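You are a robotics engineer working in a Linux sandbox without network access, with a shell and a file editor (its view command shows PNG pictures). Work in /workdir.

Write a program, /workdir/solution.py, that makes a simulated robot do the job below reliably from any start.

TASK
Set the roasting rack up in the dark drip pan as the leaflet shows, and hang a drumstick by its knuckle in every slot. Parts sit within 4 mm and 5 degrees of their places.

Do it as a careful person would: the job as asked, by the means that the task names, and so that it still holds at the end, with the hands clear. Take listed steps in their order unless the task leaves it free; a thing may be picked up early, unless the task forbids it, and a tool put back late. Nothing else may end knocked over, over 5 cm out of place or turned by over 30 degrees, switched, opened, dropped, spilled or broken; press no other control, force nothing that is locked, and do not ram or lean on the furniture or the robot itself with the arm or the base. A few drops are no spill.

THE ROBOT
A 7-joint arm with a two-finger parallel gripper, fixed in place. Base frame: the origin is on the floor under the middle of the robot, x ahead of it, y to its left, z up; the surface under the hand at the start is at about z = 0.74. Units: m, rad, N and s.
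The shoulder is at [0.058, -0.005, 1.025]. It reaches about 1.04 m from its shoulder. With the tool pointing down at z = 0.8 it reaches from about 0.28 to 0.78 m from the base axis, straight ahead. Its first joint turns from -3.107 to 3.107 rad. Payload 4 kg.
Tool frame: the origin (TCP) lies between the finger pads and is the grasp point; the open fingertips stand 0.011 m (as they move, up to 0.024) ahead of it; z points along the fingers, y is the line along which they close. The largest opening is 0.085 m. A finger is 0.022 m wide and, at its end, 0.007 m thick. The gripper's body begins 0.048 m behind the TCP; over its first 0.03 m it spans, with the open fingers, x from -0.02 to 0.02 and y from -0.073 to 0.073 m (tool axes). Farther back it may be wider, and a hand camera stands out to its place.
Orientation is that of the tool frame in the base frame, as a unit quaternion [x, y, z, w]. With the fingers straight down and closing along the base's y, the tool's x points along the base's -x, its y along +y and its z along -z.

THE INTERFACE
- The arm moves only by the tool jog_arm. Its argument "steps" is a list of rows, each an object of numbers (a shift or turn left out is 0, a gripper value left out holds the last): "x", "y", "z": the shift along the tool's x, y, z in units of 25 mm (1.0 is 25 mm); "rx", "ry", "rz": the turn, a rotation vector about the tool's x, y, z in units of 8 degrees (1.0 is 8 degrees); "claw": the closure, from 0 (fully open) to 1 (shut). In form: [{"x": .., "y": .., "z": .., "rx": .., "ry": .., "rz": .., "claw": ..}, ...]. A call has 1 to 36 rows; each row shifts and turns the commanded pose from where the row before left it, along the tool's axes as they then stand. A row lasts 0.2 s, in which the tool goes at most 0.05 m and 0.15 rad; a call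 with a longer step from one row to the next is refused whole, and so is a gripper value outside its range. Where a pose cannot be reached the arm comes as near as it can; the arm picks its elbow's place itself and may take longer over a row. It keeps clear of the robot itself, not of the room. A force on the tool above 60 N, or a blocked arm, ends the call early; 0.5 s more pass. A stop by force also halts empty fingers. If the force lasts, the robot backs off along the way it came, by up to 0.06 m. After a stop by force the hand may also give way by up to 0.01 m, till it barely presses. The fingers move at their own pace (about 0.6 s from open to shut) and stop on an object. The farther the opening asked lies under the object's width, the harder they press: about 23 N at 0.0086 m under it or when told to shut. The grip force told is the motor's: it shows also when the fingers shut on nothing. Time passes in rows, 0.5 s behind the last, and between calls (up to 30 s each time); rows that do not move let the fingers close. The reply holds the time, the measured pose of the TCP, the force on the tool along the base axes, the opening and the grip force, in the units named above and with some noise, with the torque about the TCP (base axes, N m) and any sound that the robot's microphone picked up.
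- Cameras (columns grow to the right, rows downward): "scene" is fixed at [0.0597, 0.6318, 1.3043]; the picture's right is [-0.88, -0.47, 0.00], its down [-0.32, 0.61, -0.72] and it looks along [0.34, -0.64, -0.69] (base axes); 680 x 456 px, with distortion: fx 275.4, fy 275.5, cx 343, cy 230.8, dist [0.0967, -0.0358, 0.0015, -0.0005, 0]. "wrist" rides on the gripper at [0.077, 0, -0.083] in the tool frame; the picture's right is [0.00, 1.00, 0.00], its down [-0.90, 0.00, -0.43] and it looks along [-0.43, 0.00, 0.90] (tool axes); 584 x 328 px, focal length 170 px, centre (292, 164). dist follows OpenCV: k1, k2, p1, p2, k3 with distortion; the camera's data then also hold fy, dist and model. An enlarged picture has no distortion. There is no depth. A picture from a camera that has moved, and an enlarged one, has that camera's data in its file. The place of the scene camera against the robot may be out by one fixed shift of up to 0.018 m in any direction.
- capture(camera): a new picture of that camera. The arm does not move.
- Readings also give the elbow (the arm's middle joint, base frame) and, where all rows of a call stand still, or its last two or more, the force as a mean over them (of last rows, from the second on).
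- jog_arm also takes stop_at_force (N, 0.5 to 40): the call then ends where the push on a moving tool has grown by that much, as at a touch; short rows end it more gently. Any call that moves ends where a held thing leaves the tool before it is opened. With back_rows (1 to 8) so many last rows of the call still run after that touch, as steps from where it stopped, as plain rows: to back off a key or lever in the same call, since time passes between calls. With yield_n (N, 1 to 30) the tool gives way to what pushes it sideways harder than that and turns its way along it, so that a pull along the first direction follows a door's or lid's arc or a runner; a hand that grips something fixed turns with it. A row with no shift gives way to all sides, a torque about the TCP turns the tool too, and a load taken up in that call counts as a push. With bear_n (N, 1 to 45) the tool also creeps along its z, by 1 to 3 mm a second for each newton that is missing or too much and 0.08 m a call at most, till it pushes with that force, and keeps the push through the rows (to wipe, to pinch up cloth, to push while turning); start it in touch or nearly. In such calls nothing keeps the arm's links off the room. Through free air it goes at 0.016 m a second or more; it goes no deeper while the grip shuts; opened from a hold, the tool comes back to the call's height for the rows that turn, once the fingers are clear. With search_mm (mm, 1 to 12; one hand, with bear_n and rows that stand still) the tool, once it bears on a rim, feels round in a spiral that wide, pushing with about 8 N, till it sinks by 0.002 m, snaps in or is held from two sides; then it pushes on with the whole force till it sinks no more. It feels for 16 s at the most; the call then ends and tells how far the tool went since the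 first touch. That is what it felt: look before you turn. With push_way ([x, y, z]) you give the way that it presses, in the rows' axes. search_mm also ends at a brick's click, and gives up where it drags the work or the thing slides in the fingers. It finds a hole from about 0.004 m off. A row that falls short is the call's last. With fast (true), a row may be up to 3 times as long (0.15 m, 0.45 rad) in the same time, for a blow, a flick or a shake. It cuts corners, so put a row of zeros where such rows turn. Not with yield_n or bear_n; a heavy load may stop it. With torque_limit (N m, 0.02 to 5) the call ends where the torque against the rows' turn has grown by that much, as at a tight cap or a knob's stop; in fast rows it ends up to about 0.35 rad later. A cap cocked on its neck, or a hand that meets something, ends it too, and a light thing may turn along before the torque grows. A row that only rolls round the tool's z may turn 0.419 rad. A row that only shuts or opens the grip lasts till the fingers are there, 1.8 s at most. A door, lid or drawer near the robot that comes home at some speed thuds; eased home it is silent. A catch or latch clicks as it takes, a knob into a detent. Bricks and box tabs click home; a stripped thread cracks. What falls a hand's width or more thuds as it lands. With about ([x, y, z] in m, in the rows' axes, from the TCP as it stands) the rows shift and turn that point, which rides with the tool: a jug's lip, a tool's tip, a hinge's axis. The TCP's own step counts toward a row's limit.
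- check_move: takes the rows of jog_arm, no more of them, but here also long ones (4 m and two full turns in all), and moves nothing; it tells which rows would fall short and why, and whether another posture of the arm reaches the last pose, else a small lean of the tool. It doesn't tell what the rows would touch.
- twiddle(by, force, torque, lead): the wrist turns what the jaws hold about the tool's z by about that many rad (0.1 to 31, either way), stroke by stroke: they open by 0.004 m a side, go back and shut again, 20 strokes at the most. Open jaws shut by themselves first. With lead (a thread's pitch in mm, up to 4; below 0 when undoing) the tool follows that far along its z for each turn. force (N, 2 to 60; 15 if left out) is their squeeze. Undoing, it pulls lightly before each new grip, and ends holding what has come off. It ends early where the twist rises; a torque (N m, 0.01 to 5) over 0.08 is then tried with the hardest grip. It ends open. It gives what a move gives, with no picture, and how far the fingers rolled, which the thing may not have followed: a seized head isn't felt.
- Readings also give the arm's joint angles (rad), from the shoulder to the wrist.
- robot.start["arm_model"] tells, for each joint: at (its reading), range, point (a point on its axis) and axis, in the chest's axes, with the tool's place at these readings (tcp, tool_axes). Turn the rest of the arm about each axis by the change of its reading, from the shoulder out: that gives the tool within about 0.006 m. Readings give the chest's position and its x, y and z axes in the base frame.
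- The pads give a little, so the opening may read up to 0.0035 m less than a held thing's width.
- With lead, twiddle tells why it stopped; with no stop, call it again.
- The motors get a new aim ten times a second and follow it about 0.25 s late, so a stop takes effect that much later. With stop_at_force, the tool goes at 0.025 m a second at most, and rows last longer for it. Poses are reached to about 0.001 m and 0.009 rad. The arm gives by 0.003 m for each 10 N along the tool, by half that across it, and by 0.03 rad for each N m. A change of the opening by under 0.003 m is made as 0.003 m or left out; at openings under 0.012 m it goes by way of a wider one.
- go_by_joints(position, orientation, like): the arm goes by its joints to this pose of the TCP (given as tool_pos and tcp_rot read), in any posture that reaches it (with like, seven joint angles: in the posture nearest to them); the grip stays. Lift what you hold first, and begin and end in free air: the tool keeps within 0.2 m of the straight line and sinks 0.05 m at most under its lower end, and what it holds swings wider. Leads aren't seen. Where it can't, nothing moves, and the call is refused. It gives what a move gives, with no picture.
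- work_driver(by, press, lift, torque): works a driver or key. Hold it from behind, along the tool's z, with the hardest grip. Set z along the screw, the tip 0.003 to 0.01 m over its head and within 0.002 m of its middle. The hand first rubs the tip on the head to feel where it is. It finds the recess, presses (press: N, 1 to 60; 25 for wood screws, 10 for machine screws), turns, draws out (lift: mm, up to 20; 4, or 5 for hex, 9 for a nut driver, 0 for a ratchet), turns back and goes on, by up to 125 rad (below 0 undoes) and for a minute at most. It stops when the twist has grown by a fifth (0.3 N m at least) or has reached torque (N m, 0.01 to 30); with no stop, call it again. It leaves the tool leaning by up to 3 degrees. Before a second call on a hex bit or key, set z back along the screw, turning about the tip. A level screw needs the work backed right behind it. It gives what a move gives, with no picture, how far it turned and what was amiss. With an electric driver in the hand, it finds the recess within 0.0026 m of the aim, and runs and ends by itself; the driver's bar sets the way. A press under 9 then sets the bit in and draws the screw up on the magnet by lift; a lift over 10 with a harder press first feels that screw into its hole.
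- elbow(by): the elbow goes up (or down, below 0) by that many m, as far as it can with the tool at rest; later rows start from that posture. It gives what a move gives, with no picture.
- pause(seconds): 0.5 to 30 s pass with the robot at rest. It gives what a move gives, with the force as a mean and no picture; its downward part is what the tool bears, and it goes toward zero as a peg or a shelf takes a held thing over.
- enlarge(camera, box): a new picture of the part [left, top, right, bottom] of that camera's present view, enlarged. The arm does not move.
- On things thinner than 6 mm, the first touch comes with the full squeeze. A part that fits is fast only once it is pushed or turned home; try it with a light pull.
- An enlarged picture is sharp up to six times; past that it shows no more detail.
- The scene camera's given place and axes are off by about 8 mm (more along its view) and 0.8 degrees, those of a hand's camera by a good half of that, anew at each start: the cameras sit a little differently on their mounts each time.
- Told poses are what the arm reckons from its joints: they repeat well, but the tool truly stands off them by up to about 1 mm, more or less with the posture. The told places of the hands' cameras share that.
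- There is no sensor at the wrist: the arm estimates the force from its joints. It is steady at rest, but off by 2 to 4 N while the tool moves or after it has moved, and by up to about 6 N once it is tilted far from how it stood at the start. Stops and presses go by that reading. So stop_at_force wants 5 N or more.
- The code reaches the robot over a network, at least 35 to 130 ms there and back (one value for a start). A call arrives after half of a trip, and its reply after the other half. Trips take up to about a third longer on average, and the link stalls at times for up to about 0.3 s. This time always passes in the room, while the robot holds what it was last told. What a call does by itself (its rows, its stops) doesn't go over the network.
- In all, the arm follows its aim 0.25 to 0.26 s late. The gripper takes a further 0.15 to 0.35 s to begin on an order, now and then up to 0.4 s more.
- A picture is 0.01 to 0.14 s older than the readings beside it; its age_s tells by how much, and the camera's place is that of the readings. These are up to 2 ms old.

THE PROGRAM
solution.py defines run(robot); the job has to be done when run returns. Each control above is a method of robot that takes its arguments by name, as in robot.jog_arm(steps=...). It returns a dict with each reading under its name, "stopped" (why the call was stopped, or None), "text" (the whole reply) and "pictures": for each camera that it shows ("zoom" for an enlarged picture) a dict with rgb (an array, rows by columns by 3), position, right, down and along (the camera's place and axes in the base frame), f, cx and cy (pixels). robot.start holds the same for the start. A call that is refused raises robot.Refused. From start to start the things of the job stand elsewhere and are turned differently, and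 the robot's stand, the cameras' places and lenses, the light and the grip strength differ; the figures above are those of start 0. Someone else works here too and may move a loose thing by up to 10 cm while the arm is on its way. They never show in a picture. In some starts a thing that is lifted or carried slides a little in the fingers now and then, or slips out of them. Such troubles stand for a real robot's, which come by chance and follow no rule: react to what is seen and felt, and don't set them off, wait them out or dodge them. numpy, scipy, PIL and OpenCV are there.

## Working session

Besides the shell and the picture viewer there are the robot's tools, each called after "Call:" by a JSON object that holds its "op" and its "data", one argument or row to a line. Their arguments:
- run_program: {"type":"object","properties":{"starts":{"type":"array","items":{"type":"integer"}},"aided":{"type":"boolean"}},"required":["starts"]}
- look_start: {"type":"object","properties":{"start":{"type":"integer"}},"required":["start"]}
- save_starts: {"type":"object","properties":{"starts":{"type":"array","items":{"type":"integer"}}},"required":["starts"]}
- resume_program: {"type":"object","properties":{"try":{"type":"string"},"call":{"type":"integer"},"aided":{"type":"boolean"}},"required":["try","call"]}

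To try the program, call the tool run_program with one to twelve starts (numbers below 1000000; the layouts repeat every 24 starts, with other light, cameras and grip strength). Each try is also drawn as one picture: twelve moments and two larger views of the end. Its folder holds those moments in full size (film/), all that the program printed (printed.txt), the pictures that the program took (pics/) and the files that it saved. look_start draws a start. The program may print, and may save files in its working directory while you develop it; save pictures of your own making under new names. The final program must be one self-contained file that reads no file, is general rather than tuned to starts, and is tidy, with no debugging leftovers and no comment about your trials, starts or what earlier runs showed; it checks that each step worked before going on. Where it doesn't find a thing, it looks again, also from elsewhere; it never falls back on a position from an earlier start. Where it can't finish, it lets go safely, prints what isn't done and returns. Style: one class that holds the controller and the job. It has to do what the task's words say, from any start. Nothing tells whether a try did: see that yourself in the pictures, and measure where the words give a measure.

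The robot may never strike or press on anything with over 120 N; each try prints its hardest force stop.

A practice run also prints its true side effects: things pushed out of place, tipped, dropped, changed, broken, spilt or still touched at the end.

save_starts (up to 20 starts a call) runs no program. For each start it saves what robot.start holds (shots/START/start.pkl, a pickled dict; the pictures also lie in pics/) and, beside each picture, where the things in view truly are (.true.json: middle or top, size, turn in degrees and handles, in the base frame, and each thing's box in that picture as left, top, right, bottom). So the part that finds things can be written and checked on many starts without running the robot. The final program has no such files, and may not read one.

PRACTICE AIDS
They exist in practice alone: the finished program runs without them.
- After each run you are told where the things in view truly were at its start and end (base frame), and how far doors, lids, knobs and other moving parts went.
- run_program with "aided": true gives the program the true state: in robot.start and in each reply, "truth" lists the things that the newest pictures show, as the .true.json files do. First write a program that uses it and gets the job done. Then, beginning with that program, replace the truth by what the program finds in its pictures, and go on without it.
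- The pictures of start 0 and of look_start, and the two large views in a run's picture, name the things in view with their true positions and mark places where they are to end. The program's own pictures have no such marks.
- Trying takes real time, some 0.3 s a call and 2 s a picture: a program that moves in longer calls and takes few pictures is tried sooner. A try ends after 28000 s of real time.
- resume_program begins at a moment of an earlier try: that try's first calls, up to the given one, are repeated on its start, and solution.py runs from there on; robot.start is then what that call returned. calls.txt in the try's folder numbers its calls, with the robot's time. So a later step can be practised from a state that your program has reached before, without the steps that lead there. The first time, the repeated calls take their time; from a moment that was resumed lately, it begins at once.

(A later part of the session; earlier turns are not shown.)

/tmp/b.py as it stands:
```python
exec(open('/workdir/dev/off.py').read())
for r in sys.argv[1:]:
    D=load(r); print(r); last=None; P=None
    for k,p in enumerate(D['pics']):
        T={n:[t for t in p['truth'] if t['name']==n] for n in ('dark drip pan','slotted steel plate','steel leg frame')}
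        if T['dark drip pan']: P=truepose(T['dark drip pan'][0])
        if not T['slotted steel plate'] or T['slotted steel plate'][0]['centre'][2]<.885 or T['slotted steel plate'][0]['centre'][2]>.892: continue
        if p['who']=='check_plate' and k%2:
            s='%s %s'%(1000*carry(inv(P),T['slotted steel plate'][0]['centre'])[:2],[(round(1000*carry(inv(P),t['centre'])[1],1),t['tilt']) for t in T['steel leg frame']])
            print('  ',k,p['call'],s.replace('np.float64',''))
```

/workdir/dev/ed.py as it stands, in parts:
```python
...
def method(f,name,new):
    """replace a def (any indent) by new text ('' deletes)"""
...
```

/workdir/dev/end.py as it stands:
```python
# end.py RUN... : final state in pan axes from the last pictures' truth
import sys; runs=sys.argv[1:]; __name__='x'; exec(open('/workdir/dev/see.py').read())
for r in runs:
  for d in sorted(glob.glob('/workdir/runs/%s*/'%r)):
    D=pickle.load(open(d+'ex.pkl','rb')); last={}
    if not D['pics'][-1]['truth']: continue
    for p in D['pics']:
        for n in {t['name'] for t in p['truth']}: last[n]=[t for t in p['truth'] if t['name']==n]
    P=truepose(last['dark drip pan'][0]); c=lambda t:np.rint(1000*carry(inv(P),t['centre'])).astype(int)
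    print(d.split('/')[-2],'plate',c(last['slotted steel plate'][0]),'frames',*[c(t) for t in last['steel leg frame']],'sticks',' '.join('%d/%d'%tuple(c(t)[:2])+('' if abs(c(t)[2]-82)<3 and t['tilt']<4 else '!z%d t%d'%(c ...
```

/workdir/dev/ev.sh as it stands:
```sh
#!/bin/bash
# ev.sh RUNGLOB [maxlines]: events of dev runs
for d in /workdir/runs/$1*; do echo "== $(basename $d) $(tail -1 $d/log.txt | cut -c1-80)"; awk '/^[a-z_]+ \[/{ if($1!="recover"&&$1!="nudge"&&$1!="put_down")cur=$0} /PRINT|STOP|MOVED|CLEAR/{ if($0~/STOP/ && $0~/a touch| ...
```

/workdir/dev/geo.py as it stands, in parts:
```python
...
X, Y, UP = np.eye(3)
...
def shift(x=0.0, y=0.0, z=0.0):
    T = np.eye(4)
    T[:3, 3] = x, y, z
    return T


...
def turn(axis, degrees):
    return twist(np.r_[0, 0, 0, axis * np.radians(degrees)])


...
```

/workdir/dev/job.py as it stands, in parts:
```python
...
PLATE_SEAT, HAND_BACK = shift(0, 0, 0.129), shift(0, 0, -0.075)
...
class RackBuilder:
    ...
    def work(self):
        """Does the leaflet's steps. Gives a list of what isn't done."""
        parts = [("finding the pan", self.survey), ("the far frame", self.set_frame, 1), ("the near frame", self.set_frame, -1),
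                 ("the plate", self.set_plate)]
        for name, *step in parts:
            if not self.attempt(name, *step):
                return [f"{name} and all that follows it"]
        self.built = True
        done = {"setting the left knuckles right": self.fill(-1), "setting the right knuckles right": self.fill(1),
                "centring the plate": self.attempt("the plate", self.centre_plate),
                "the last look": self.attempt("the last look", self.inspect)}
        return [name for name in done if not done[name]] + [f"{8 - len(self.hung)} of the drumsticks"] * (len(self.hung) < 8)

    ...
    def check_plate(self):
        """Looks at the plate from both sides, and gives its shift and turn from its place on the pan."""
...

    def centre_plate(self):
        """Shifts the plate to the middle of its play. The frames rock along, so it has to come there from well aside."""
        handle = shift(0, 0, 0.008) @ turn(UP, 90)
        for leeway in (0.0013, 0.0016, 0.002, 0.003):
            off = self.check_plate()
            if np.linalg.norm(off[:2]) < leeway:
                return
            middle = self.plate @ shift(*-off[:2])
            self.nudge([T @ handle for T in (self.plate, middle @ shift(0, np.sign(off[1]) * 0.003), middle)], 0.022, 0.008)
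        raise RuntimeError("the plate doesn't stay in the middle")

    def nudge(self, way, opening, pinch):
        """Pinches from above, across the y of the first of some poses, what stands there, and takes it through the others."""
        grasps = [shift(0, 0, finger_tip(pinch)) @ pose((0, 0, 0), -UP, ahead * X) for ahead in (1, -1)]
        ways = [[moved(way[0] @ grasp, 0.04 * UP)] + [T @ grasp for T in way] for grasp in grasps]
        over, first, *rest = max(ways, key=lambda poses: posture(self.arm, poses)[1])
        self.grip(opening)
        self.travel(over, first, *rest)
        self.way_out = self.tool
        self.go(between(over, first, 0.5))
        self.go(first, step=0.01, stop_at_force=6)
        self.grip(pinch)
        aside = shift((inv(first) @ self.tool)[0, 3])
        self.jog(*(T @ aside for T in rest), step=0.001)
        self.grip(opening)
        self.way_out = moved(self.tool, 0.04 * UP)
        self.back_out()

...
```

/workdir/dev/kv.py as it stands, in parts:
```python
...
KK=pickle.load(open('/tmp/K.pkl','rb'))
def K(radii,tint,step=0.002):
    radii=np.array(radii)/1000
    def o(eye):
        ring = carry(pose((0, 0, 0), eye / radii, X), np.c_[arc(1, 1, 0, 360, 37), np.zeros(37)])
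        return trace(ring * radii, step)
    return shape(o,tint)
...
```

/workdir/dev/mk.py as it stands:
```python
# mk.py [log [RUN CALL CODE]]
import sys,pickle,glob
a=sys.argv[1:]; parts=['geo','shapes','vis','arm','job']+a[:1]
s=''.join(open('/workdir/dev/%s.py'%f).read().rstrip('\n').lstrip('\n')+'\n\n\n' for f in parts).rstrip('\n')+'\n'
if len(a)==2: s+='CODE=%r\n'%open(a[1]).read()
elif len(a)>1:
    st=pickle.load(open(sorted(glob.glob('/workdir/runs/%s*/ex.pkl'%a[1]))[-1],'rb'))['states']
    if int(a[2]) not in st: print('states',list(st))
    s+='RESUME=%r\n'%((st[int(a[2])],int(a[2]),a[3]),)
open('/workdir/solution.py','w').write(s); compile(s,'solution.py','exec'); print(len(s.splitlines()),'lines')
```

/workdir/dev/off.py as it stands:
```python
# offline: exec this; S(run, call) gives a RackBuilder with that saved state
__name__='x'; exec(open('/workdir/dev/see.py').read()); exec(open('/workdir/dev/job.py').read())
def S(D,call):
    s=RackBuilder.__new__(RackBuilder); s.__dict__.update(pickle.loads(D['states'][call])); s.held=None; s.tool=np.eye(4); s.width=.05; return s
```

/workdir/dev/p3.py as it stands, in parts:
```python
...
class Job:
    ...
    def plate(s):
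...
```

```bash
cd /workdir; grep -E "REP|plate off" runs/034_start50/log.txt
```

```text
    plate off [-0.4  1.4  0.7 -0.1  0.3  0.1]
REP open tool [ -0.5   0.7 160.4] F [-0.7 -2.4  0.4] [1.1 0.1] [   1.4 -121.6] [  1.5 122.5] [1.1 1.5]
REP shut tool [  0.3   0.7 160.9] F [ 1.8 -2.2  0.2] [1.1 0.1] [   1.4 -121.6] [  1.5 122.5] [0.3 2.2]
REP -1 tool [  0.2   0.7 160.9] F [ 1.8 -2.2  0.3] [1.1 0.1] [   0.7 -122.3] [  1.5 122.5] [0.3 2.2]
REP -2 tool [ -0.1  -0.6 161. ] F [ 2.7 -1.6 -0.1] [1.1 0.1] [   0.7 -122.3] [  0.8 121.7] [0.4 0.8]
REP -3 tool [ -0.1  -1.  161.1] F [ 3.8 -1.  -0.1] [1.1 0.1] [   0.7 -122.3] [  0.8 121.7] [-0.3  0. ]
REP -4 tool [ -0.5  -2.7 161.2] F [ 3.5  0.8 -0.6] [1.1 0.1] [   0.7 -123.7] [  0.8 120.3] [-0.3 -1.4]
REP -5 tool [ -0.7  -3.2 161.2] F [ 2.8  1.1 -0.7] [1.1 0.1] [   0.7 -123.7] [  0.8 120.3] [-1.  -2.1]
REP -3 tool [ -0.7  -2.4 161.1] F [ 2.  -1.6 -0.6] [1.1 0.1] [   0. -123.] [  0.1 121. ] [-0.3 -1.4]
REP -1 tool [ -0.5   0.6 160.9] F [ 2.6 -2.9  0.4] [1.1 0.1] [  -0.  -121.6] [  0.1 122.4] [-0.3  1.4]
REP open tool [ -2.2  -0.  161. ] F [-0.4 -1.7 -1.5] [1.1 0.1] [  -0.  -121.6] [  0.1 122.4] [-0.3  1.4]
    plate off [-1.1  1.2  0.6 -0.1  0.3 -0.1]
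```

```bash
cd /workdir; python - <<'E'
import sys; sys.path.insert(0,'/workdir/dev'); from ed import *
method('job','centre_plate','''
    def centre_plate(self):
        """Shifts the plate to the middle of its play, with its weight taken off the frames, which would rock along."""
        handle = shift(0, 0, 0.008) @ turn(UP, 90)
        for leeway in (0.0014, 0.0017, 0.002, 0.003):
            off = self.check_plate()
            if np.linalg.norm(off[:2]) < leeway:
                return
            way = [self.plate @ shift(*-part * off[:2], z) @ handle for part, z in ((0, 0), (0, 0.004), (1, 0.004), (1, 0))]
            self.nudge(way, 0.022, 0.008)
        raise RuntimeError("the plate doesn't stay in the middle")
''')
sub('job','step=0.001)','step=0.002)')
E
python dev/mk.py log 029_start50 665 "
for d in (0,-0.002,0.0025):
    s.check_plate(); h=shift(0,0,.008)@turn(UP,90); G=s.pan@PLATE_SEAT@shift(0.001,d); U=shift(0,0,.004); s.nudge([s.plate@h,s.plate@U@h,G@U@h,G@h],.022,.008); s.centre_plate()
"
```

```text
1540 lines
```

Call:
{"op": "resume_program", "data": {
  "try": "029_start50",
  "call": 665,
  "aided": true
}}

```text
start 50: the program ran to its end; ended at 1386 s after 89 calls; force stops 0; side effects: none; picture: runs/035_start50/film.png
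truly, at the start (base frame, m): dark drip pan middle [0.558, 0.204, 0.767], turned -47.0 degrees; steel leg frame middle [0.79, -0.058, 0.824], turned -47.0 degrees; steel leg frame middle [0.849, -0.003, 0.824], turned -47.0 degrees; slotted steel plate middle [0.277, 0.532, 0.764], turned 25.0 degrees; chicken drumstick middle [0.345, 0.269, 0.77], turned 46.0 degrees; chicken drumstick middle [0.401, 0.315, 0.77], turned 44.0 degrees; chicken drumstick middle [0.452, 0.365, 0.77], turned 39.0 degrees; chicken drumstick middle [0.512, 0.417, 0.77], turned 43.0 degrees; chicken drumstick middle [0.614, -0.013, 0.77], turned -141.0 degrees; chicken drumstick middle [0.659, 0.04, 0.77], turned -135.0 degrees; chicken drumstick middle [0.721, 0.089, 0.77], turned -137.0 degrees; chicken drumstick middle [0.772, 0.138, 0.77], turned -133.0 degrees; frame stand middle [0.821, -0.029, 0.767], turned -47.0 degrees; green cutting board middle [0.558, 0.204, 0.746], turned -47.0 degrees
truly, at the end (base frame, m): dark drip pan middle [0.558, 0.205, 0.767], turned -47.0 degrees; steel leg frame middle [0.469, 0.121, 0.822], turned -47.0 degrees; steel leg frame middle [0.646, 0.289, 0.822], turned -47.0 degrees; slotted steel plate middle [0.559, 0.206, 0.89], turned -47.0 degrees; chicken drumstick middle [0.473, 0.174, 0.834], turned -49.0 degrees; chicken drumstick middle [0.513, 0.213, 0.834], turned -44.0 degrees; chicken drumstick middle [0.554, 0.252, 0.834], turned -48.0 degrees; chicken drumstick middle [0.595, 0.29, 0.834], turned -44.0 degrees; chicken drumstick middle [0.522, 0.122, 0.834], turned -45.0 degrees; chicken drumstick middle [0.564, 0.16, 0.834], turned -45.0 degrees; chicken drumstick middle [0.605, 0.199, 0.834], turned -49.0 degrees; chicken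 drumstick middle [0.645, 0.237, 0.834], turned -47.0 degrees; green cutting board middle [0.558, 0.204, 0.746], turned -47.0 degrees; frame stand middle [0.821, -0.029, 0.767], turned -47.0 degrees
```

```bash
cd /workdir; grep -E "^nudge|plate off|^centre|PRINT" runs/035_start50/log.txt | sed 's/t=.*//' | tr '\n' ' ' | sed 's/centre/\ncentre/g; s/  */ /g'; python /tmp/b.py 035_start50
```

```text
 plate off [-0.5 1.4 0.5 -0.1 0.3 0.1] nudge [0.022, 0.008] 
centre_plate [] plate off [-0.2 0.9 0.4 0. 0.2 0.1] plate off [-0.3 1.2 0.4 -0.1 0.2 0.1] nudge [0.022, 0.008] 
centre_plate [] plate off [-0.7 0.5 0.7 0. 0.1 0.1] plate off [-0.5 0.8 0.5 -0.1 0.2 0.1] nudge [0.022, 0.008] 
centre_plate [] plate off [-0.5 1. 0.5 -0. 0.1 -0.1] 035_start50
   1 674 [-0.05  1.41] [((-121.6), 0), ((122.4), 0)]
   3 691 [-0.05  1.41] [((-121.6), 0), ((121.6), 0)]
   5 705 [-0.05  1.41] [((-121.6), 0), ((121.6), 0)]
   7 723 [-0.73  0.68] [((-121.6), 0), ((122.4), 0)]
   9 737 [-0.73  0.68] [((-121.6), 0), ((122.4), 0)]
   11 754 [-0.05  1.41] [((-122.4), 0), ((121.6), 0)]
```

```bash
cd /workdir; python - <<'E'
import sys; sys.path.insert(0,'/workdir/dev'); from ed import *
sub('job','''        handle = shift(0, 0, 0.008) @ turn(UP, 90)
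''','''        handle, lift = shift(0, 0, 0.008) @ turn(UP, 90), 0.004 + 0.0004 * len(self.hung)
''')
sub('job','(0, 0.004), (1, 0.004), (1, 0))','(0, lift), (1, lift), (1, 0))')
E
cat > /tmp/c.txt <<'E'
for d in (-0.002,0.0025):
    s.check_plate(); h=shift(0,0,.008)@turn(UP,90); G=s.pan@PLATE_SEAT@shift(0.001,d); U=shift(0,0,.004+.0004*len(s.hung)); s.nudge([s.plate@h,s.plate@U@h,G@U@h,G@h],.022,.008); s.centre_plate()
E
grep ^centre runs/029_start50/log.txt; python dev/mk.py log 029_start50 665 "$(cat /tmp/c.txt)"
```

```text
centre_plate [] t=146 call=77
centre_plate [] t=1172 call=665
1540 lines
```

Call:
{"op": "resume_program", "data": {
  "try": "029_start50",
  "call": 665,
  "aided": true
}}

```text
start 50: the program ran to its end; ended at 1354 s after 74 calls; force stops 0; side effects: none; picture: runs/036_start50/film.png
truly, at the start (base frame, m): dark drip pan middle [0.558, 0.204, 0.767], turned -47.0 degrees; steel leg frame middle [0.79, -0.058, 0.824], turned -47.0 degrees; steel leg frame middle [0.849, -0.003, 0.824], turned -47.0 degrees; slotted steel plate middle [0.277, 0.532, 0.764], turned 25.0 degrees; chicken drumstick middle [0.345, 0.269, 0.77], turned 46.0 degrees; chicken drumstick middle [0.401, 0.315, 0.77], turned 44.0 degrees; chicken drumstick middle [0.452, 0.365, 0.77], turned 39.0 degrees; chicken drumstick middle [0.512, 0.417, 0.77], turned 43.0 degrees; chicken drumstick middle [0.614, -0.013, 0.77], turned -141.0 degrees; chicken drumstick middle [0.659, 0.04, 0.77], turned -135.0 degrees; chicken drumstick middle [0.721, 0.089, 0.77], turned -137.0 degrees; chicken drumstick middle [0.772, 0.138, 0.77], turned -133.0 degrees; frame stand middle [0.821, -0.029, 0.767], turned -47.0 degrees; green cutting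 board middle [0.558, 0.204, 0.746], turned -47.0 degrees
truly, at the end (base frame, m): dark drip pan middle [0.558, 0.205, 0.767], turned -47.0 degrees; steel leg frame middle [0.469, 0.121, 0.822], turned -47.0 degrees; steel leg frame middle [0.647, 0.29, 0.822], turned -47.0 degrees; slotted steel plate middle [0.558, 0.207, 0.89], turned -47.0 degrees; chicken drumstick middle [0.473, 0.175, 0.834], turned -49.0 degrees; chicken drumstick middle [0.512, 0.214, 0.834], turned -44.0 degrees; chicken drumstick middle [0.554, 0.253, 0.834], turned -48.0 degrees; chicken drumstick middle [0.594, 0.291, 0.834], turned -44.0 degrees; chicken drumstick middle [0.522, 0.123, 0.834], turned -45.0 degrees; chicken drumstick middle [0.564, 0.16, 0.834], turned -45.0 degrees; chicken drumstick middle [0.604, 0.199, 0.834], turned -49.0 degrees; chicken drumstick middle [0.644, 0.238, 0.834], turned -47.0 degrees; green cutting board middle [0.558, 0.204, 0.746], turned -47.0 degrees; frame stand middle [0.821, -0.029, 0.767], turned -47.0 degrees
```

```bash
cd /workdir; grep -E "^nudge|plate off|^centre|PRINT" runs/036_start50/log.txt | sed 's/t=.*//' | tr '\n' ' ' | sed 's/centre/\ncentre/g; s/  */ /g'; python /tmp/b.py 036_start50; python dev/mk.py log 029_start50 77 "$(cat /tmp/c.txt)"
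```

```text
 plate off [-0.4 1.4 0.9 -0.1 0.1 0. ] nudge [0.022, 0.008] 
centre_plate [] plate off [-0.4 -0.9 0.4 -0.1 0.3 0. ] plate off [-0.6 -0.9 0.6 -0.1 0.2 -0. ] nudge [0.022, 0.008] 
centre_plate [] plate off [-1. 1.9 0.5 -0.1 0.3 -0.1] nudge [0.022, 0.008] plate off [-1. 0.8 0.7 -0. 0.3 -0. ] 036_start50
   1 674 [-0.05  1.41] [((-121.6), 0), ((122.4), 0)]
   3 691 [-0.68 -0.73] [((-122.4), 0), ((122.4), 0)]
   5 705 [-0.68 -0.73] [((-122.4), 0), ((122.4), 0)]
   7 722 [-0.78  2.1 ] [((-122.4), 0), ((123.1), 1)]
   9 739 [-1.46  1.36] [((-122.4), 1), ((123.1), 0)]
1540 lines
```

```bash
cd /workdir; python dev/mk.py log
```

```text
1539 lines
```

Call:
{"op": "run_program", "data": {
  "starts": [51,54,55,56,57,59,72,73,74,76],
  "aided": true
}}

```text
start 51: the program ran to its end; ended at 935 s after 540 calls; force stops 0; side effects: none; picture: runs/037_start51/film.png
truly, at the start (base frame, m): dark drip pan middle [0.549, 0.345, 0.767], turned -46.0 degrees; steel leg frame middle [0.783, 0.085, 0.824], turned -46.0 degrees; steel leg frame middle [0.841, 0.14, 0.824], turned -46.0 degrees; slotted steel plate middle [0.223, 0.649, 0.764], turned -52.0 degrees; chicken drumstick middle [0.334, 0.408, 0.77], turned 47.0 degrees; chicken drumstick middle [0.391, 0.455, 0.77], turned 44.0 degrees; chicken drumstick middle [0.441, 0.505, 0.77], turned 40.0 degrees; chicken drumstick middle [0.501, 0.558, 0.77], turned 43.0 degrees; chicken drumstick middle [0.606, 0.128, 0.77], turned -141.0 degrees; chicken drumstick middle [0.651, 0.182, 0.77], turned -135.0 degrees; chicken drumstick middle [0.712, 0.231, 0.77], turned -137.0 degrees; chicken drumstick middle [0.763, 0.281, 0.77], turned -132.0 degrees
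truly, at the end (base frame, m): dark drip pan middle [0.549, 0.346, 0.767], turned -46.0 degrees; steel leg frame middle [0.637, 0.43, 0.822], turned -46.0 degrees; steel leg frame middle [0.461, 0.261, 0.822], turned -46.0 degrees; slotted steel plate middle [0.548, 0.345, 0.89], turned -46.0 degrees; chicken drumstick middle [0.464, 0.312, 0.834], turned -46.0 degrees; chicken drumstick middle [0.503, 0.352, 0.834], turned -46.0 degrees; chicken drumstick middle [0.542, 0.39, 0.834], turned -46.0 degrees; chicken drumstick middle [0.584, 0.429, 0.834], turned -45.0 degrees; chicken drumstick middle [0.513, 0.26, 0.834], turned -46.0 degrees; chicken drumstick middle [0.554, 0.299, 0.834], turned -46.0 degrees; chicken drumstick middle [0.593, 0.339, 0.834], turned -46.0 degrees; chicken drumstick middle [0.633, 0.378, 0.834], turned -46.0 degrees; green cutting board middle [0.549, 0.345, 0.746], turned -46.0 degrees; frame stand middle [0.813, 0.114, 0.767], turned -46.0 degrees; drumstick rack leaflet middle [0.779, 0.631, 0.873], turned -46.0 degrees
a drumstick: the plate isn't where it was | Done: the rack stands and eight drumsticks hang in it.

start 54: the program ran to its end; ended at 762 s after 448 calls; force stops 0; side effects: none; picture: runs/037_start54/film.png
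truly, at the start (base frame, m): dark drip pan middle [0.423, 0.335, 0.767], turned -46.0 degrees; steel leg frame middle [0.659, 0.076, 0.824], turned -46.0 degrees; steel leg frame middle [0.717, 0.132, 0.824], turned -46.0 degrees; slotted steel plate middle [0.178, 0.584, 0.764], turned -46.0 degrees; chicken drumstick middle [0.208, 0.396, 0.77], turned 47.0 degrees; chicken drumstick middle [0.264, 0.443, 0.77], turned 45.0 degrees; chicken drumstick middle [0.314, 0.493, 0.77], turned 40.0 degrees; chicken drumstick middle [0.373, 0.547, 0.77], turned 44.0 degrees; chicken drumstick middle [0.482, 0.118, 0.77], turned -140.0 degrees; chicken drumstick middle [0.526, 0.172, 0.77], turned -134.0 degrees; chicken drumstick middle [0.588, 0.222, 0.77], turned -136.0 degrees; chicken drumstick middle [0.637, 0.273, 0.77], turned -132.0 degrees; frame stand middle [0.689, 0.106, 0.767], turned -46.0 degrees; green cutting board middle [0.423, 0.335, 0.746], turned -46.0 degrees
truly, at the end (base frame, m): dark drip pan middle [0.423, 0.335, 0.767], turned -45.0 degrees; steel leg frame middle [0.336, 0.25, 0.822], turned -45.0 degrees; steel leg frame middle [0.509, 0.421, 0.822], turned -45.0 degrees; slotted steel plate middle [0.422, 0.336, 0.89], turned -45.0 degrees; chicken drumstick middle [0.337, 0.303, 0.834], turned -44.0 degrees; chicken drumstick middle [0.378, 0.341, 0.834], turned -46.0 degrees; chicken drumstick middle [0.417, 0.381, 0.834], turned -45.0 degrees; chicken drumstick middle [0.457, 0.421, 0.834], turned -44.0 degrees; chicken drumstick middle [0.388, 0.252, 0.834], turned -46.0 degrees; chicken drumstick middle [0.428, 0.291, 0.834], turned -45.0 degrees; chicken drumstick middle [0.468, 0.33, 0.834], turned -46.0 degrees; chicken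 drumstick middle [0.508, 0.37, 0.834], turned -45.0 degrees; green cutting board middle [0.423, 0.335, 0.746], turned -46.0 degrees; drumstick rack leaflet middle [0.644, 0.552, 0.873], turned -54.0 degrees; frame stand middle [0.689, 0.106, 0.767], turned -46.0 degrees
Done: the rack stands and eight drumsticks hang in it.

start 55: the program ran to its end; ended at 814 s after 463 calls; force stops 0; side effects: none; picture: runs/037_start55/film.png
truly, at the start (base frame, m): dark drip pan middle [0.551, 0.304, 0.767], turned -46.0 degrees; steel leg frame middle [0.788, 0.046, 0.824], turned -46.0 degrees; steel leg frame middle [0.845, 0.102, 0.824], turned -46.0 degrees; slotted steel plate middle [0.219, 0.561, 0.764], turned -138.0 degrees; chicken drumstick middle [0.336, 0.365, 0.77], turned 48.0 degrees; chicken drumstick middle [0.392, 0.412, 0.77], turned 45.0 degrees; chicken drumstick middle [0.442, 0.463, 0.77], turned 40.0 degrees; chicken drumstick middle [0.501, 0.516, 0.77], turned 44.0 degrees; chicken drumstick middle [0.611, 0.088, 0.77], turned -140.0 degrees; chicken drumstick middle [0.655, 0.142, 0.77], turned -134.0 degrees; chicken drumstick middle [0.716, 0.192, 0.77], turned -136.0 degrees; chicken drumstick middle [0.766, 0.242, 0.77], turned -132.0 degrees
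truly, at the end (base frame, m): dark drip pan middle [0.551, 0.305, 0.767], turned -45.0 degrees; steel leg frame middle [0.639, 0.39, 0.822], turned -45.0 degrees; steel leg frame middle [0.464, 0.219, 0.822], turned -45.0 degrees; slotted steel plate middle [0.551, 0.304, 0.89], turned 134.0 degrees; chicken drumstick middle [0.467, 0.271, 0.834], turned -46.0 degrees; chicken drumstick middle [0.504, 0.31, 0.834], turned -46.0 degrees; chicken drumstick middle [0.545, 0.35, 0.834], turned -45.0 degrees; chicken drumstick middle [0.587, 0.389, 0.834], turned -46.0 degrees; chicken drumstick middle [0.516, 0.22, 0.834], turned -45.0 degrees; chicken drumstick middle [0.556, 0.259, 0.834], turned -46.0 degrees; chicken drumstick middle [0.596, 0.297, 0.834], turned -45.0 degrees; chicken drumstick middle [0.636, 0.337, 0.834], turned -46.0 degrees; green cutting board middle [0.551, 0.304, 0.746], turned -46.0 degrees; drumstick rack leaflet middle [0.761, 0.54, 0.873], turned -55.0 degrees; frame stand middle [0.818, 0.075, 0.767], turned -46.0 degrees
Done: the rack stands and eight drumsticks hang in it.

start 56: the program ran to its end; ended at 807 s after 476 calls; force stops 0; side effects: none; picture: runs/037_start56/film.png
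truly, at the start (base frame, m): dark drip pan middle [0.447, 0.31, 0.767], turned -46.0 degrees; steel leg frame middle [0.682, 0.05, 0.824], turned -46.0 degrees; steel leg frame middle [0.739, 0.106, 0.824], turned -46.0 degrees; slotted steel plate middle [0.205, 0.562, 0.764], turned -46.0 degrees; chicken drumstick middle [0.233, 0.373, 0.77], turned 47.0 degrees; chicken drumstick middle [0.289, 0.42, 0.77], turned 44.0 degrees; chicken drumstick middle [0.34, 0.47, 0.77], turned 39.0 degrees; chicken drumstick middle [0.4, 0.523, 0.77], turned 43.0 degrees; chicken drumstick middle [0.505, 0.093, 0.77], turned -141.0 degrees; chicken drumstick middle [0.55, 0.147, 0.77], turned -135.0 degrees; chicken drumstick middle [0.611, 0.196, 0.77], turned -137.0 degrees; chicken drumstick middle [0.661, 0.247, 0.77], turned -132.0 degrees
truly, at the end (base frame, m): dark drip pan middle [0.447, 0.311, 0.767], turned -46.0 degrees; steel leg frame middle [0.36, 0.226, 0.822], turned -46.0 degrees; steel leg frame middle [0.535, 0.396, 0.822], turned -46.0 degrees; slotted steel plate middle [0.448, 0.311, 0.89], turned -46.0 degrees; chicken drumstick middle [0.363, 0.278, 0.834], turned -46.0 degrees; chicken drumstick middle [0.402, 0.318, 0.834], turned -46.0 degrees; chicken drumstick middle [0.443, 0.357, 0.834], turned -46.0 degrees; chicken drumstick middle [0.483, 0.395, 0.834], turned -45.0 degrees; chicken drumstick middle [0.412, 0.226, 0.834], turned -46.0 degrees; chicken drumstick middle [0.453, 0.265, 0.834], turned -46.0 degrees; chicken drumstick middle [0.493, 0.304, 0.834], turned -46.0 degrees; chicken drumstick middle [0.533, 0.344, 0.834], turned -45.0 degrees; green cutting board middle [0.447, 0.31, 0.746], turned -46.0 degrees; frame stand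 middle [0.712, 0.079, 0.767], turned -46.0 degrees; drumstick rack leaflet middle [0.619, 0.624, 0.873], turned -33.0 degrees
Done: the rack stands and eight drumsticks hang in it.

start 57: the program ran to its end; ended at 739 s after 447 calls; force stops 0; side effects: none; picture: runs/037_start57/film.png
truly, at the start (base frame, m): dark drip pan middle [0.553, 0.233, 0.767], turned -45.0 degrees; steel leg frame middle [0.791, -0.024, 0.824], turned -45.0 degrees; steel leg frame middle [0.848, 0.033, 0.824], turned -45.0 degrees; slotted steel plate middle [0.234, 0.484, 0.764], turned 106.0 degrees; chicken drumstick middle [0.337, 0.293, 0.77], turned 48.0 degrees; chicken drumstick middle [0.393, 0.34, 0.77], turned 45.0 degrees; chicken drumstick middle [0.442, 0.391, 0.77], turned 40.0 degrees; chicken drumstick middle [0.501, 0.445, 0.77], turned 44.0 degrees; chicken drumstick middle [0.613, 0.017, 0.77], turned -140.0 degrees; chicken drumstick middle [0.657, 0.072, 0.77], turned -134.0 degrees; chicken drumstick middle [0.718, 0.122, 0.77], turned -136.0 degrees; chicken drumstick middle [0.768, 0.173, 0.77], turned -131.0 degrees; green cutting board middle [0.553, 0.233, 0.746], turned -45.0 degrees
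truly, at the end (base frame, m): dark drip pan middle [0.552, 0.233, 0.767], turned -45.0 degrees; steel leg frame middle [0.466, 0.147, 0.822], turned -45.0 degrees; steel leg frame middle [0.64, 0.32, 0.822], turned -45.0 degrees; slotted steel plate middle [0.553, 0.234, 0.89], turned 135.0 degrees; chicken drumstick middle [0.468, 0.201, 0.834], turned -44.0 degrees; chicken drumstick middle [0.509, 0.241, 0.834], turned -45.0 degrees; chicken drumstick middle [0.548, 0.279, 0.834], turned -45.0 degrees; chicken drumstick middle [0.587, 0.32, 0.835], turned -45.0 degrees; chicken drumstick middle [0.52, 0.149, 0.834], turned -45.0 degrees; chicken drumstick middle [0.56, 0.189, 0.834], turned -45.0 degrees; chicken drumstick middle [0.6, 0.229, 0.834], turned -45.0 degrees; chicken drumstick middle [0.639, 0.268, 0.835], turned -45.0 degrees; green cutting board middle [0.553, 0.233, 0.746], turned -45.0 degrees; frame stand middle [0.821, 0.006, 0.767], turned -45.0 degrees; drumstick rack leaflet middle [0.711, 0.543, 0.873], turned -47.0 degrees
Done: the rack stands and eight drumsticks hang in it.

start 59: the program ran to its end; ended at 841 s after 485 calls; force stops 0; side effects: none; picture: runs/037_start59/film.png
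truly, at the start (base frame, m): dark drip pan middle [0.535, 0.353, 0.767], turned -45.0 degrees; steel leg frame middle [0.773, 0.096, 0.824], turned -45.0 degrees; steel leg frame middle [0.83, 0.152, 0.824], turned -45.0 degrees; slotted steel plate middle [0.246, 0.668, 0.764], turned -71.0 degrees; chicken drumstick middle [0.32, 0.412, 0.77], turned 48.0 degrees; chicken drumstick middle [0.375, 0.46, 0.77], turned 45.0 degrees; chicken drumstick middle [0.425, 0.511, 0.77], turned 40.0 degrees; chicken drumstick middle [0.484, 0.564, 0.77], turned 44.0 degrees; chicken drumstick middle [0.596, 0.136, 0.77], turned -140.0 degrees; chicken drumstick middle [0.639, 0.191, 0.77], turned -134.0 degrees; chicken drumstick middle [0.7, 0.241, 0.77], turned -136.0 degrees; chicken drumstick middle [0.75, 0.292, 0.77], turned -131.0 degrees; green cutting board middle [0.535, 0.353, 0.746], turned -45.0 degrees
truly, at the end (base frame, m): dark drip pan middle [0.535, 0.353, 0.767], turned -45.0 degrees; steel leg frame middle [0.621, 0.44, 0.822], turned -45.0 degrees; steel leg frame middle [0.449, 0.267, 0.822], turned -45.0 degrees; slotted steel plate middle [0.535, 0.354, 0.89], turned -45.0 degrees; chicken drumstick middle [0.451, 0.321, 0.834], turned -44.0 degrees; chicken drumstick middle [0.489, 0.359, 0.834], turned -43.0 degrees; chicken drumstick middle [0.529, 0.399, 0.834], turned -45.0 degrees; chicken drumstick middle [0.568, 0.44, 0.834], turned -43.0 degrees; chicken drumstick middle [0.5, 0.269, 0.834], turned -44.0 degrees; chicken drumstick middle [0.54, 0.308, 0.834], turned -45.0 degrees; chicken drumstick middle [0.579, 0.349, 0.834], turned -46.0 degrees; chicken drumstick middle [0.621, 0.389, 0.834], turned -45.0 degrees; green cutting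 board middle [0.535, 0.353, 0.746], turned -45.0 degrees; drumstick rack leaflet middle [0.805, 0.476, 0.873], turned -44.0 degrees; frame stand middle [0.803, 0.125, 0.767], turned -45.0 degrees
Done: the rack stands and eight drumsticks hang in it.

start 72: the program ran to its end; ended at 987 s after 546 calls; force stops 0; side effects: none; picture: runs/037_start72/film.png
truly, at the start (base frame, m): dark drip pan middle [0.513, 0.179, 0.767], turned -45.0 degrees; steel leg frame middle [0.751, -0.078, 0.824], turned -45.0 degrees; steel leg frame middle [0.808, -0.022, 0.824], turned -45.0 degrees; slotted steel plate middle [0.221, 0.439, 0.764], turned -60.0 degrees; chicken drumstick middle [0.298, 0.239, 0.77], turned 48.0 degrees; chicken drumstick middle [0.354, 0.287, 0.77], turned 45.0 degrees; chicken drumstick middle [0.403, 0.337, 0.77], turned 40.0 degrees; chicken drumstick middle [0.463, 0.391, 0.77], turned 44.0 degrees; chicken drumstick middle [0.573, -0.037, 0.77], turned -140.0 degrees; chicken drumstick middle [0.617, 0.017, 0.77], turned -134.0 degrees; chicken drumstick middle [0.678, 0.067, 0.77], turned -136.0 degrees; chicken drumstick middle [0.728, 0.118, 0.77], turned -131.0 degrees
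truly, at the end (base frame, m): dark drip pan middle [0.507, 0.175, 0.767], turned -45.0 degrees; steel leg frame middle [0.422, 0.088, 0.822], turned 135.0 degrees; steel leg frame middle [0.593, 0.262, 0.822], turned -45.0 degrees; slotted steel plate middle [0.508, 0.176, 0.89], turned -44.0 degrees; chicken drumstick middle [0.424, 0.141, 0.834], turned 137.0 degrees; chicken drumstick middle [0.463, 0.181, 0.834], turned -44.0 degrees; chicken drumstick middle [0.502, 0.22, 0.834], turned -44.0 degrees; chicken drumstick middle [0.541, 0.262, 0.834], turned -44.0 degrees; chicken drumstick middle [0.475, 0.092, 0.834], turned -45.0 degrees; chicken drumstick middle [0.515, 0.13, 0.834], turned 136.0 degrees; chicken drumstick middle [0.553, 0.171, 0.834], turned -44.0 degrees; chicken drumstick middle [0.593, 0.212, 0.834], turned -45.0 degrees; green cutting board middle [0.513, 0.179, 0.746], turned -45.0 degrees; drumstick rack leaflet middle [0.725, 0.387, 0.873], turned -42.0 degrees; frame stand middle [0.78, -0.049, 0.767], turned -45.0 degrees
the near frame: it slipped out of the fingers | a drumstick: it slipped out of the fingers | a drumstick: it slipped out of the fingers | a drumstick: it lay badly and has to be laid down anew | Done: the rack stands and eight drumsticks hang in it.

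start 73: the program ran to its end; ended at 832 s after 471 calls; force stops 0; side effects: none; picture: runs/037_start73/film.png
truly, at the start (base frame, m): dark drip pan middle [0.494, 0.274, 0.767], turned -43.0 degrees; steel leg frame middle [0.742, 0.027, 0.824], turned -43.0 degrees; steel leg frame middle [0.797, 0.085, 0.824], turned -43.0 degrees; slotted steel plate middle [0.208, 0.582, 0.764], turned -106.0 degrees; chicken drumstick middle [0.277, 0.325, 0.77], turned 50.0 degrees; chicken drumstick middle [0.33, 0.375, 0.77], turned 47.0 degrees; chicken drumstick middle [0.378, 0.428, 0.77], turned 43.0 degrees; chicken drumstick middle [0.435, 0.484, 0.77], turned 46.0 degrees; chicken drumstick middle [0.563, 0.06, 0.77], turned -137.0 degrees; chicken drumstick middle [0.605, 0.117, 0.77], turned -131.0 degrees; chicken drumstick middle [0.664, 0.169, 0.77], turned -134.0 degrees; chicken drumstick middle [0.711, 0.222, 0.77], turned -129.0 degrees; green cutting board middle [0.494, 0.274, 0.746], turned -43.0 degrees; frame stand middle [0.771, 0.057, 0.767], turned -43.0 degrees
truly, at the end (base frame, m): dark drip pan middle [0.494, 0.274, 0.767], turned -43.0 degrees; steel leg frame middle [0.411, 0.185, 0.822], turned -43.0 degrees; steel leg frame middle [0.578, 0.363, 0.822], turned -43.0 degrees; slotted steel plate middle [0.494, 0.274, 0.89], turned -43.0 degrees; chicken drumstick middle [0.411, 0.237, 0.834], turned -43.0 degrees; chicken drumstick middle [0.449, 0.278, 0.834], turned -43.0 degrees; chicken drumstick middle [0.488, 0.319, 0.834], turned -42.0 degrees; chicken drumstick middle [0.526, 0.361, 0.834], turned -43.0 degrees; chicken drumstick middle [0.463, 0.189, 0.834], turned -43.0 degrees; chicken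 drumstick middle [0.502, 0.228, 0.834], turned -42.0 degrees; chicken drumstick middle [0.541, 0.27, 0.834], turned -43.0 degrees; chicken drumstick middle [0.578, 0.309, 0.834], turned -43.0 degrees; green cutting board middle [0.494, 0.274, 0.746], turned -43.0 degrees; frame stand middle [0.771, 0.058, 0.767], turned -43.0 degrees; drumstick rack leaflet middle [0.738, 0.53, 0.873], turned -28.0 degrees
Done: the rack stands and eight drumsticks hang in it.

start 74: the program ran to its end; ended at 915 s after 527 calls; force stops 0; side effects: none; picture: runs/037_start74/film.png
truly, at the start (base frame, m): dark drip pan middle [0.558, 0.204, 0.767], turned -47.0 degrees; steel leg frame middle [0.79, -0.058, 0.824], turned -47.0 degrees; steel leg frame middle [0.849, -0.003, 0.824], turned -47.0 degrees; slotted steel plate middle [0.277, 0.532, 0.764], turned 25.0 degrees; chicken drumstick middle [0.345, 0.269, 0.77], turned 46.0 degrees; chicken drumstick middle [0.401, 0.315, 0.77], turned 44.0 degrees; chicken drumstick middle [0.452, 0.365, 0.77], turned 39.0 degrees; chicken drumstick middle [0.512, 0.417, 0.77], turned 43.0 degrees; chicken drumstick middle [0.614, -0.013, 0.77], turned -141.0 degrees; chicken drumstick middle [0.659, 0.04, 0.77], turned -135.0 degrees; chicken drumstick middle [0.721, 0.089, 0.77], turned -137.0 degrees; chicken drumstick middle [0.772, 0.138, 0.77], turned -133.0 degrees; green cutting board middle [0.558, 0.204, 0.746], turned -47.0 degrees; frame stand middle [0.821, -0.029, 0.767], turned -47.0 degrees
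truly, at the end (base frame, m): dark drip pan middle [0.559, 0.204, 0.767], turned -47.0 degrees; steel leg frame middle [0.47, 0.121, 0.822], turned -47.0 degrees; steel leg frame middle [0.647, 0.288, 0.822], turned -47.0 degrees; slotted steel plate middle [0.559, 0.204, 0.89], turned -47.0 degrees; chicken drumstick middle [0.473, 0.171, 0.834], turned -47.0 degrees; chicken drumstick middle [0.514, 0.212, 0.834], turned -46.0 degrees; chicken drumstick middle [0.555, 0.249, 0.834], turned -46.0 degrees; chicken drumstick middle [0.594, 0.288, 0.834], turned -46.0 degrees; chicken drumstick middle [0.524, 0.12, 0.834], turned -46.0 degrees; chicken drumstick middle [0.563, 0.159, 0.834], turned -47.0 degrees; chicken drumstick middle [0.602, 0.197, 0.834], turned -47.0 degrees; chicken drumstick middle [0.644, 0.236, 0.834], turned -47.0 degrees; green cutting board middle [0.558, 0.204, 0.746], turned -47.0 degrees; frame stand middle [0.821, -0.029, 0.767], turned -47.0 degrees; drumstick rack leaflet middle [0.764, 0.472, 0.873], turned -32.0 degrees
a drumstick: it slipped out of the fingers | a drumstick: it doesn't stay still in the fingers | a drumstick: it slipped out of the fingers | Done: the rack stands and eight drumsticks hang in it.

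start 76: the program ran to its end; ended at 1318 s after 748 calls; force stops 0; side effects: none; picture: runs/037_start76/film.png
truly, at the start (base frame, m): dark drip pan middle [0.561, 0.19, 0.767], turned -46.0 degrees; steel leg frame middle [0.797, -0.068, 0.824], turned -46.0 degrees; steel leg frame middle [0.854, -0.012, 0.824], turned -46.0 degrees; slotted steel plate middle [0.291, 0.526, 0.764], turned 21.0 degrees; chicken drumstick middle [0.346, 0.251, 0.77], turned 47.0 degrees; chicken drumstick middle [0.402, 0.299, 0.77], turned 45.0 degrees; chicken drumstick middle [0.452, 0.349, 0.77], turned 40.0 degrees; chicken drumstick middle [0.511, 0.402, 0.77], turned 43.0 degrees; chicken drumstick middle [0.62, -0.026, 0.77], turned -140.0 degrees; chicken drumstick middle [0.664, 0.028, 0.77], turned -134.0 degrees; chicken drumstick middle [0.725, 0.078, 0.77], turned -136.0 degrees; chicken drumstick middle [0.775, 0.128, 0.77], turned -132.0 degrees; green cutting board middle [0.561, 0.19, 0.746], turned -46.0 degrees; drumstick rack leaflet middle [0.707, 0.45, 0.873], turned -42.0 degrees
truly, at the end (base frame, m): dark drip pan middle [0.561, 0.19, 0.767], turned -46.0 degrees; steel leg frame middle [0.473, 0.105, 0.822], turned -46.0 degrees; steel leg frame middle [0.648, 0.275, 0.822], turned -46.0 degrees; slotted steel plate middle [0.561, 0.19, 0.89], turned -46.0 degrees; chicken drumstick middle [0.475, 0.159, 0.834], turned -45.0 degrees; chicken drumstick middle [0.557, 0.236, 0.834], turned -45.0 degrees; chicken drumstick middle [0.516, 0.196, 0.834], turned 135.0 degrees; chicken drumstick middle [0.597, 0.275, 0.834], turned -46.0 degrees; chicken drumstick middle [0.566, 0.146, 0.834], turned -46.0 degrees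; chicken drumstick middle [0.526, 0.106, 0.834], turned -46.0 degrees; chicken drumstick middle [0.665, 0.144, 0.776], turned -125.0 degrees; chicken drumstick middle [0.646, 0.222, 0.834], turned -46.0 degrees; green cutting board middle [0.561, 0.19, 0.746], turned -46.0 degrees; drumstick rack leaflet middle [0.707, 0.45, 0.873], turned -42.0 degrees; frame stand middle [0.827, -0.039, 0.767], turned -45.0 degrees
a drumstick: it slipped out of the fingers | a drumstick: it lay badly and has to be laid down anew | a drumstick: it can't be hung as it is held | a drumstick: it slid in the fingers | a drumstick: it slipped out of the fingers | a drumstick: it can't be hung as it is held | a drumstick: it can't be hung as it is held | a drumstick: it can't be hung as it is held | a drumstick: it can't be hung a
```

```bash
cd /workdir; python dev/end.py 037; dev/ev.sh 037 | grep -v "force on the tool changed" | grep -v '^$' | cut -c1-260
```

```text
037_start51 plate [  0  -1 138] frames [  1 122  70] [   0 -122   70] sticks -35/83 -37/26 -36/-29 -35/-85 35/83 36/27 37/-29 37/-86
037_start54 plate [ -1   0 138] frames [  -1 -122   70] [  0 122  70] sticks -37/85 -37/28 -36/-28 -38/-83 35/85 35/28 35/-28 34/-83
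037_start55 plate [  1  -1 138] frames [  2 122  70] [  -1 -122   70] sticks -34/85 -36/28 -37/-30 -35/-83 37/83 37/26 36/-29 35/-85
037_start56 plate [  1   1 138] frames [   1 -122   70] [  0 122  70] sticks -35/84 -36/29 -36/-28 -35/-83 36/85 37/28 37/-28 37/-84
037_start57 plate [  0   1 138] frames [   0 -122   70] [  1 124  70] sticks -37/86 -35/30 -36/-25 -37/-82 37/86 37/31 37/-25 37/-82
037_start59 plate [ -1   1 138] frames [ -1 122  70] [   0 -122   70] sticks -38/85 -37/28 -37/-28 -37/-82 35/86 34/28 35/-28 35/-84
037_start72 plate [  0   1 138] frames [   1 -122   70] [ -1 122  70] sticks -37/86 -35/28 -35/-27 -35/-83 35/87 35/30 37/-26 36/-81
037_start73 plate [  0   0 138] frames [   0 -122   70] [  1 122  70] sticks -36/85 -35/29 -36/-28 -35/-84 38/83 37/29 37/-28 35/-83
037_start74 plate [  0   0 138] frames [   0 -122   70] [ -1 122  70] sticks -38/83 -36/28 -37/-27 -35/-85 35/84 34/27 36/-28 38/-83
037_start76 plate [  0   0 138] frames [   0 -122   70] [ -1 122  70] sticks -36/85 -36/29 -36/-28 -37/-83 36/83 105/43!z24 t84 35/-27 36/-84
== 037_start51 END t=933 calls=540 pics=142 real=787 cpu=86
hang [-1.0, 0.084] t=172 call=89: the plate isn't where it was | 
centre_plate [] t=906 call=521: PRINT Done: the rack stands and eight drumsticks hang in it. | 
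== 037_start54 END t=760 calls=448 pics=123 real=663 cpu=81
centre_plate [] t=732 call=429: PRINT Done: the rack stands and eight drumsticks hang in it. | 
== 037_start55 END t=812 calls=463 pics=127 real=674 cpu=76
centre_plate [] t=785 call=444: PRINT Done: the rack stands and eight drumsticks hang in it. | 
== 037_start56 END t=806 calls=476 pics=127 real=694 cpu=80
centre_plate [] t=776 call=457: PRINT Done: the rack stands and eight drumsticks hang in it. | 
== 037_start57 END t=738 calls=447 pics=123 real=652 cpu=74
centre_plate [] t=711 call=429: PRINT Done: the rack stands and eight drumsticks hang in it. | 
== 037_start59 END t=839 calls=485 pics=125 real=692 cpu=77
centre_plate [] t=812 call=466: PRINT Done: the rack stands and eight drumsticks hang in it. | 
== 037_start72 END t=984 calls=546 pics=172 real=851 cpu=111
seat_frame [-1.0] t=100 call=48: STOP 108.2 row 6: the held thing left the tool | it slipped out of the fingers | MOVED steel leg frame [0.42, 0.113, 0.77] -29.0 82 | 
hang [-1.0, -0.084] t=497 call=246: STOP 518.0 the held thing left the tool | it slipped out of the fingers | MOVED drumstick [0.276, 0.211, 0.771] 26.0 97 | 
hang [1.0, -0.028] t=773 call=401: STOP 792.1 the held thing left the tool | it slipped out of the fingers | 
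hang [1.0, -0.028] t=794 call=421: it lay badly and has to be laid down anew | 
centre_plate [] t=954 call=527: PRINT Done: the rack stands and eight drumsticks hang in it. | 
== 037_start73 END t=830 calls=471 pics=127 real=710 cpu=79
centre_plate [] t=800 call=452: PRINT Done: the rack stands and eight drumsticks hang in it. | 
== 037_start74 END t=913 calls=527 pics=160 real=831 cpu=102
hang [-1.0, -0.028] t=331 call=175: STOP 352.1 the held thing left the tool | it slipped out of the fingers | MOVED drumstick [0.42, 0.39, 0.771] 97.0 97 | 
hang [-1.0, -0.028] t=361 call=195: it doesn't stay still in the fingers | CLEAR -1.3 () | MOVED drumstick [0.439, 0.359, 0.771] 64.0 97 | 
hang [-1.0, -0.028] t=425 call=228: STOP 461.7 the held thing left the tool | it slipped out of the fingers | 
centre_plate [] t=885 call=508: PRINT Done: the rack stands and eight drumsticks hang in it. | 
== 037_start76 END t=1318 calls=748 pics=277 real=1210 cpu=166
hang [-1.0, 0.028] t=284 call=145: STOP 322.7 the held thing left the tool | it slipped out of the fingers | 
hang [-1.0, -0.028] t=554 call=255: it lay badly and has to be laid down anew | MOVED drumstick [0.41, 0.315, 0.771] -116.0 97 | 
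hang [-1.0, -0.028] t=600 call=282: it can't be hung as it is held | 
hang [-1.0, -0.028] t=647 call=307: it slid in the fingers | 
hang [1.0, 0.028] t=936 call=474: STOP 957.4 the held thing left the tool | it slipped out of the fingers | MOVED drumstick [0.665, 0.144, 0.776] -125.0 84 | 
hang [1.0, 0.028] t=961 call=495: it can't be hung as it is held | 
hang [1.0, 0.028] t=993 call=519: it can't be hung as it is held | 
hang [1.0, 0.028] t=1025 call=543: it can't be hung as it is held | 
hang [1.0, 0.028] t=1056 call=567: it can't be hung as it is held | 
set_knuckle [1.0, 0.028] t=1220 call=673: no knuckle shows on the slot | 
set_knuckle [1.0, 0.028] t=1248 call=698: no knuckle shows on the slot | 
```

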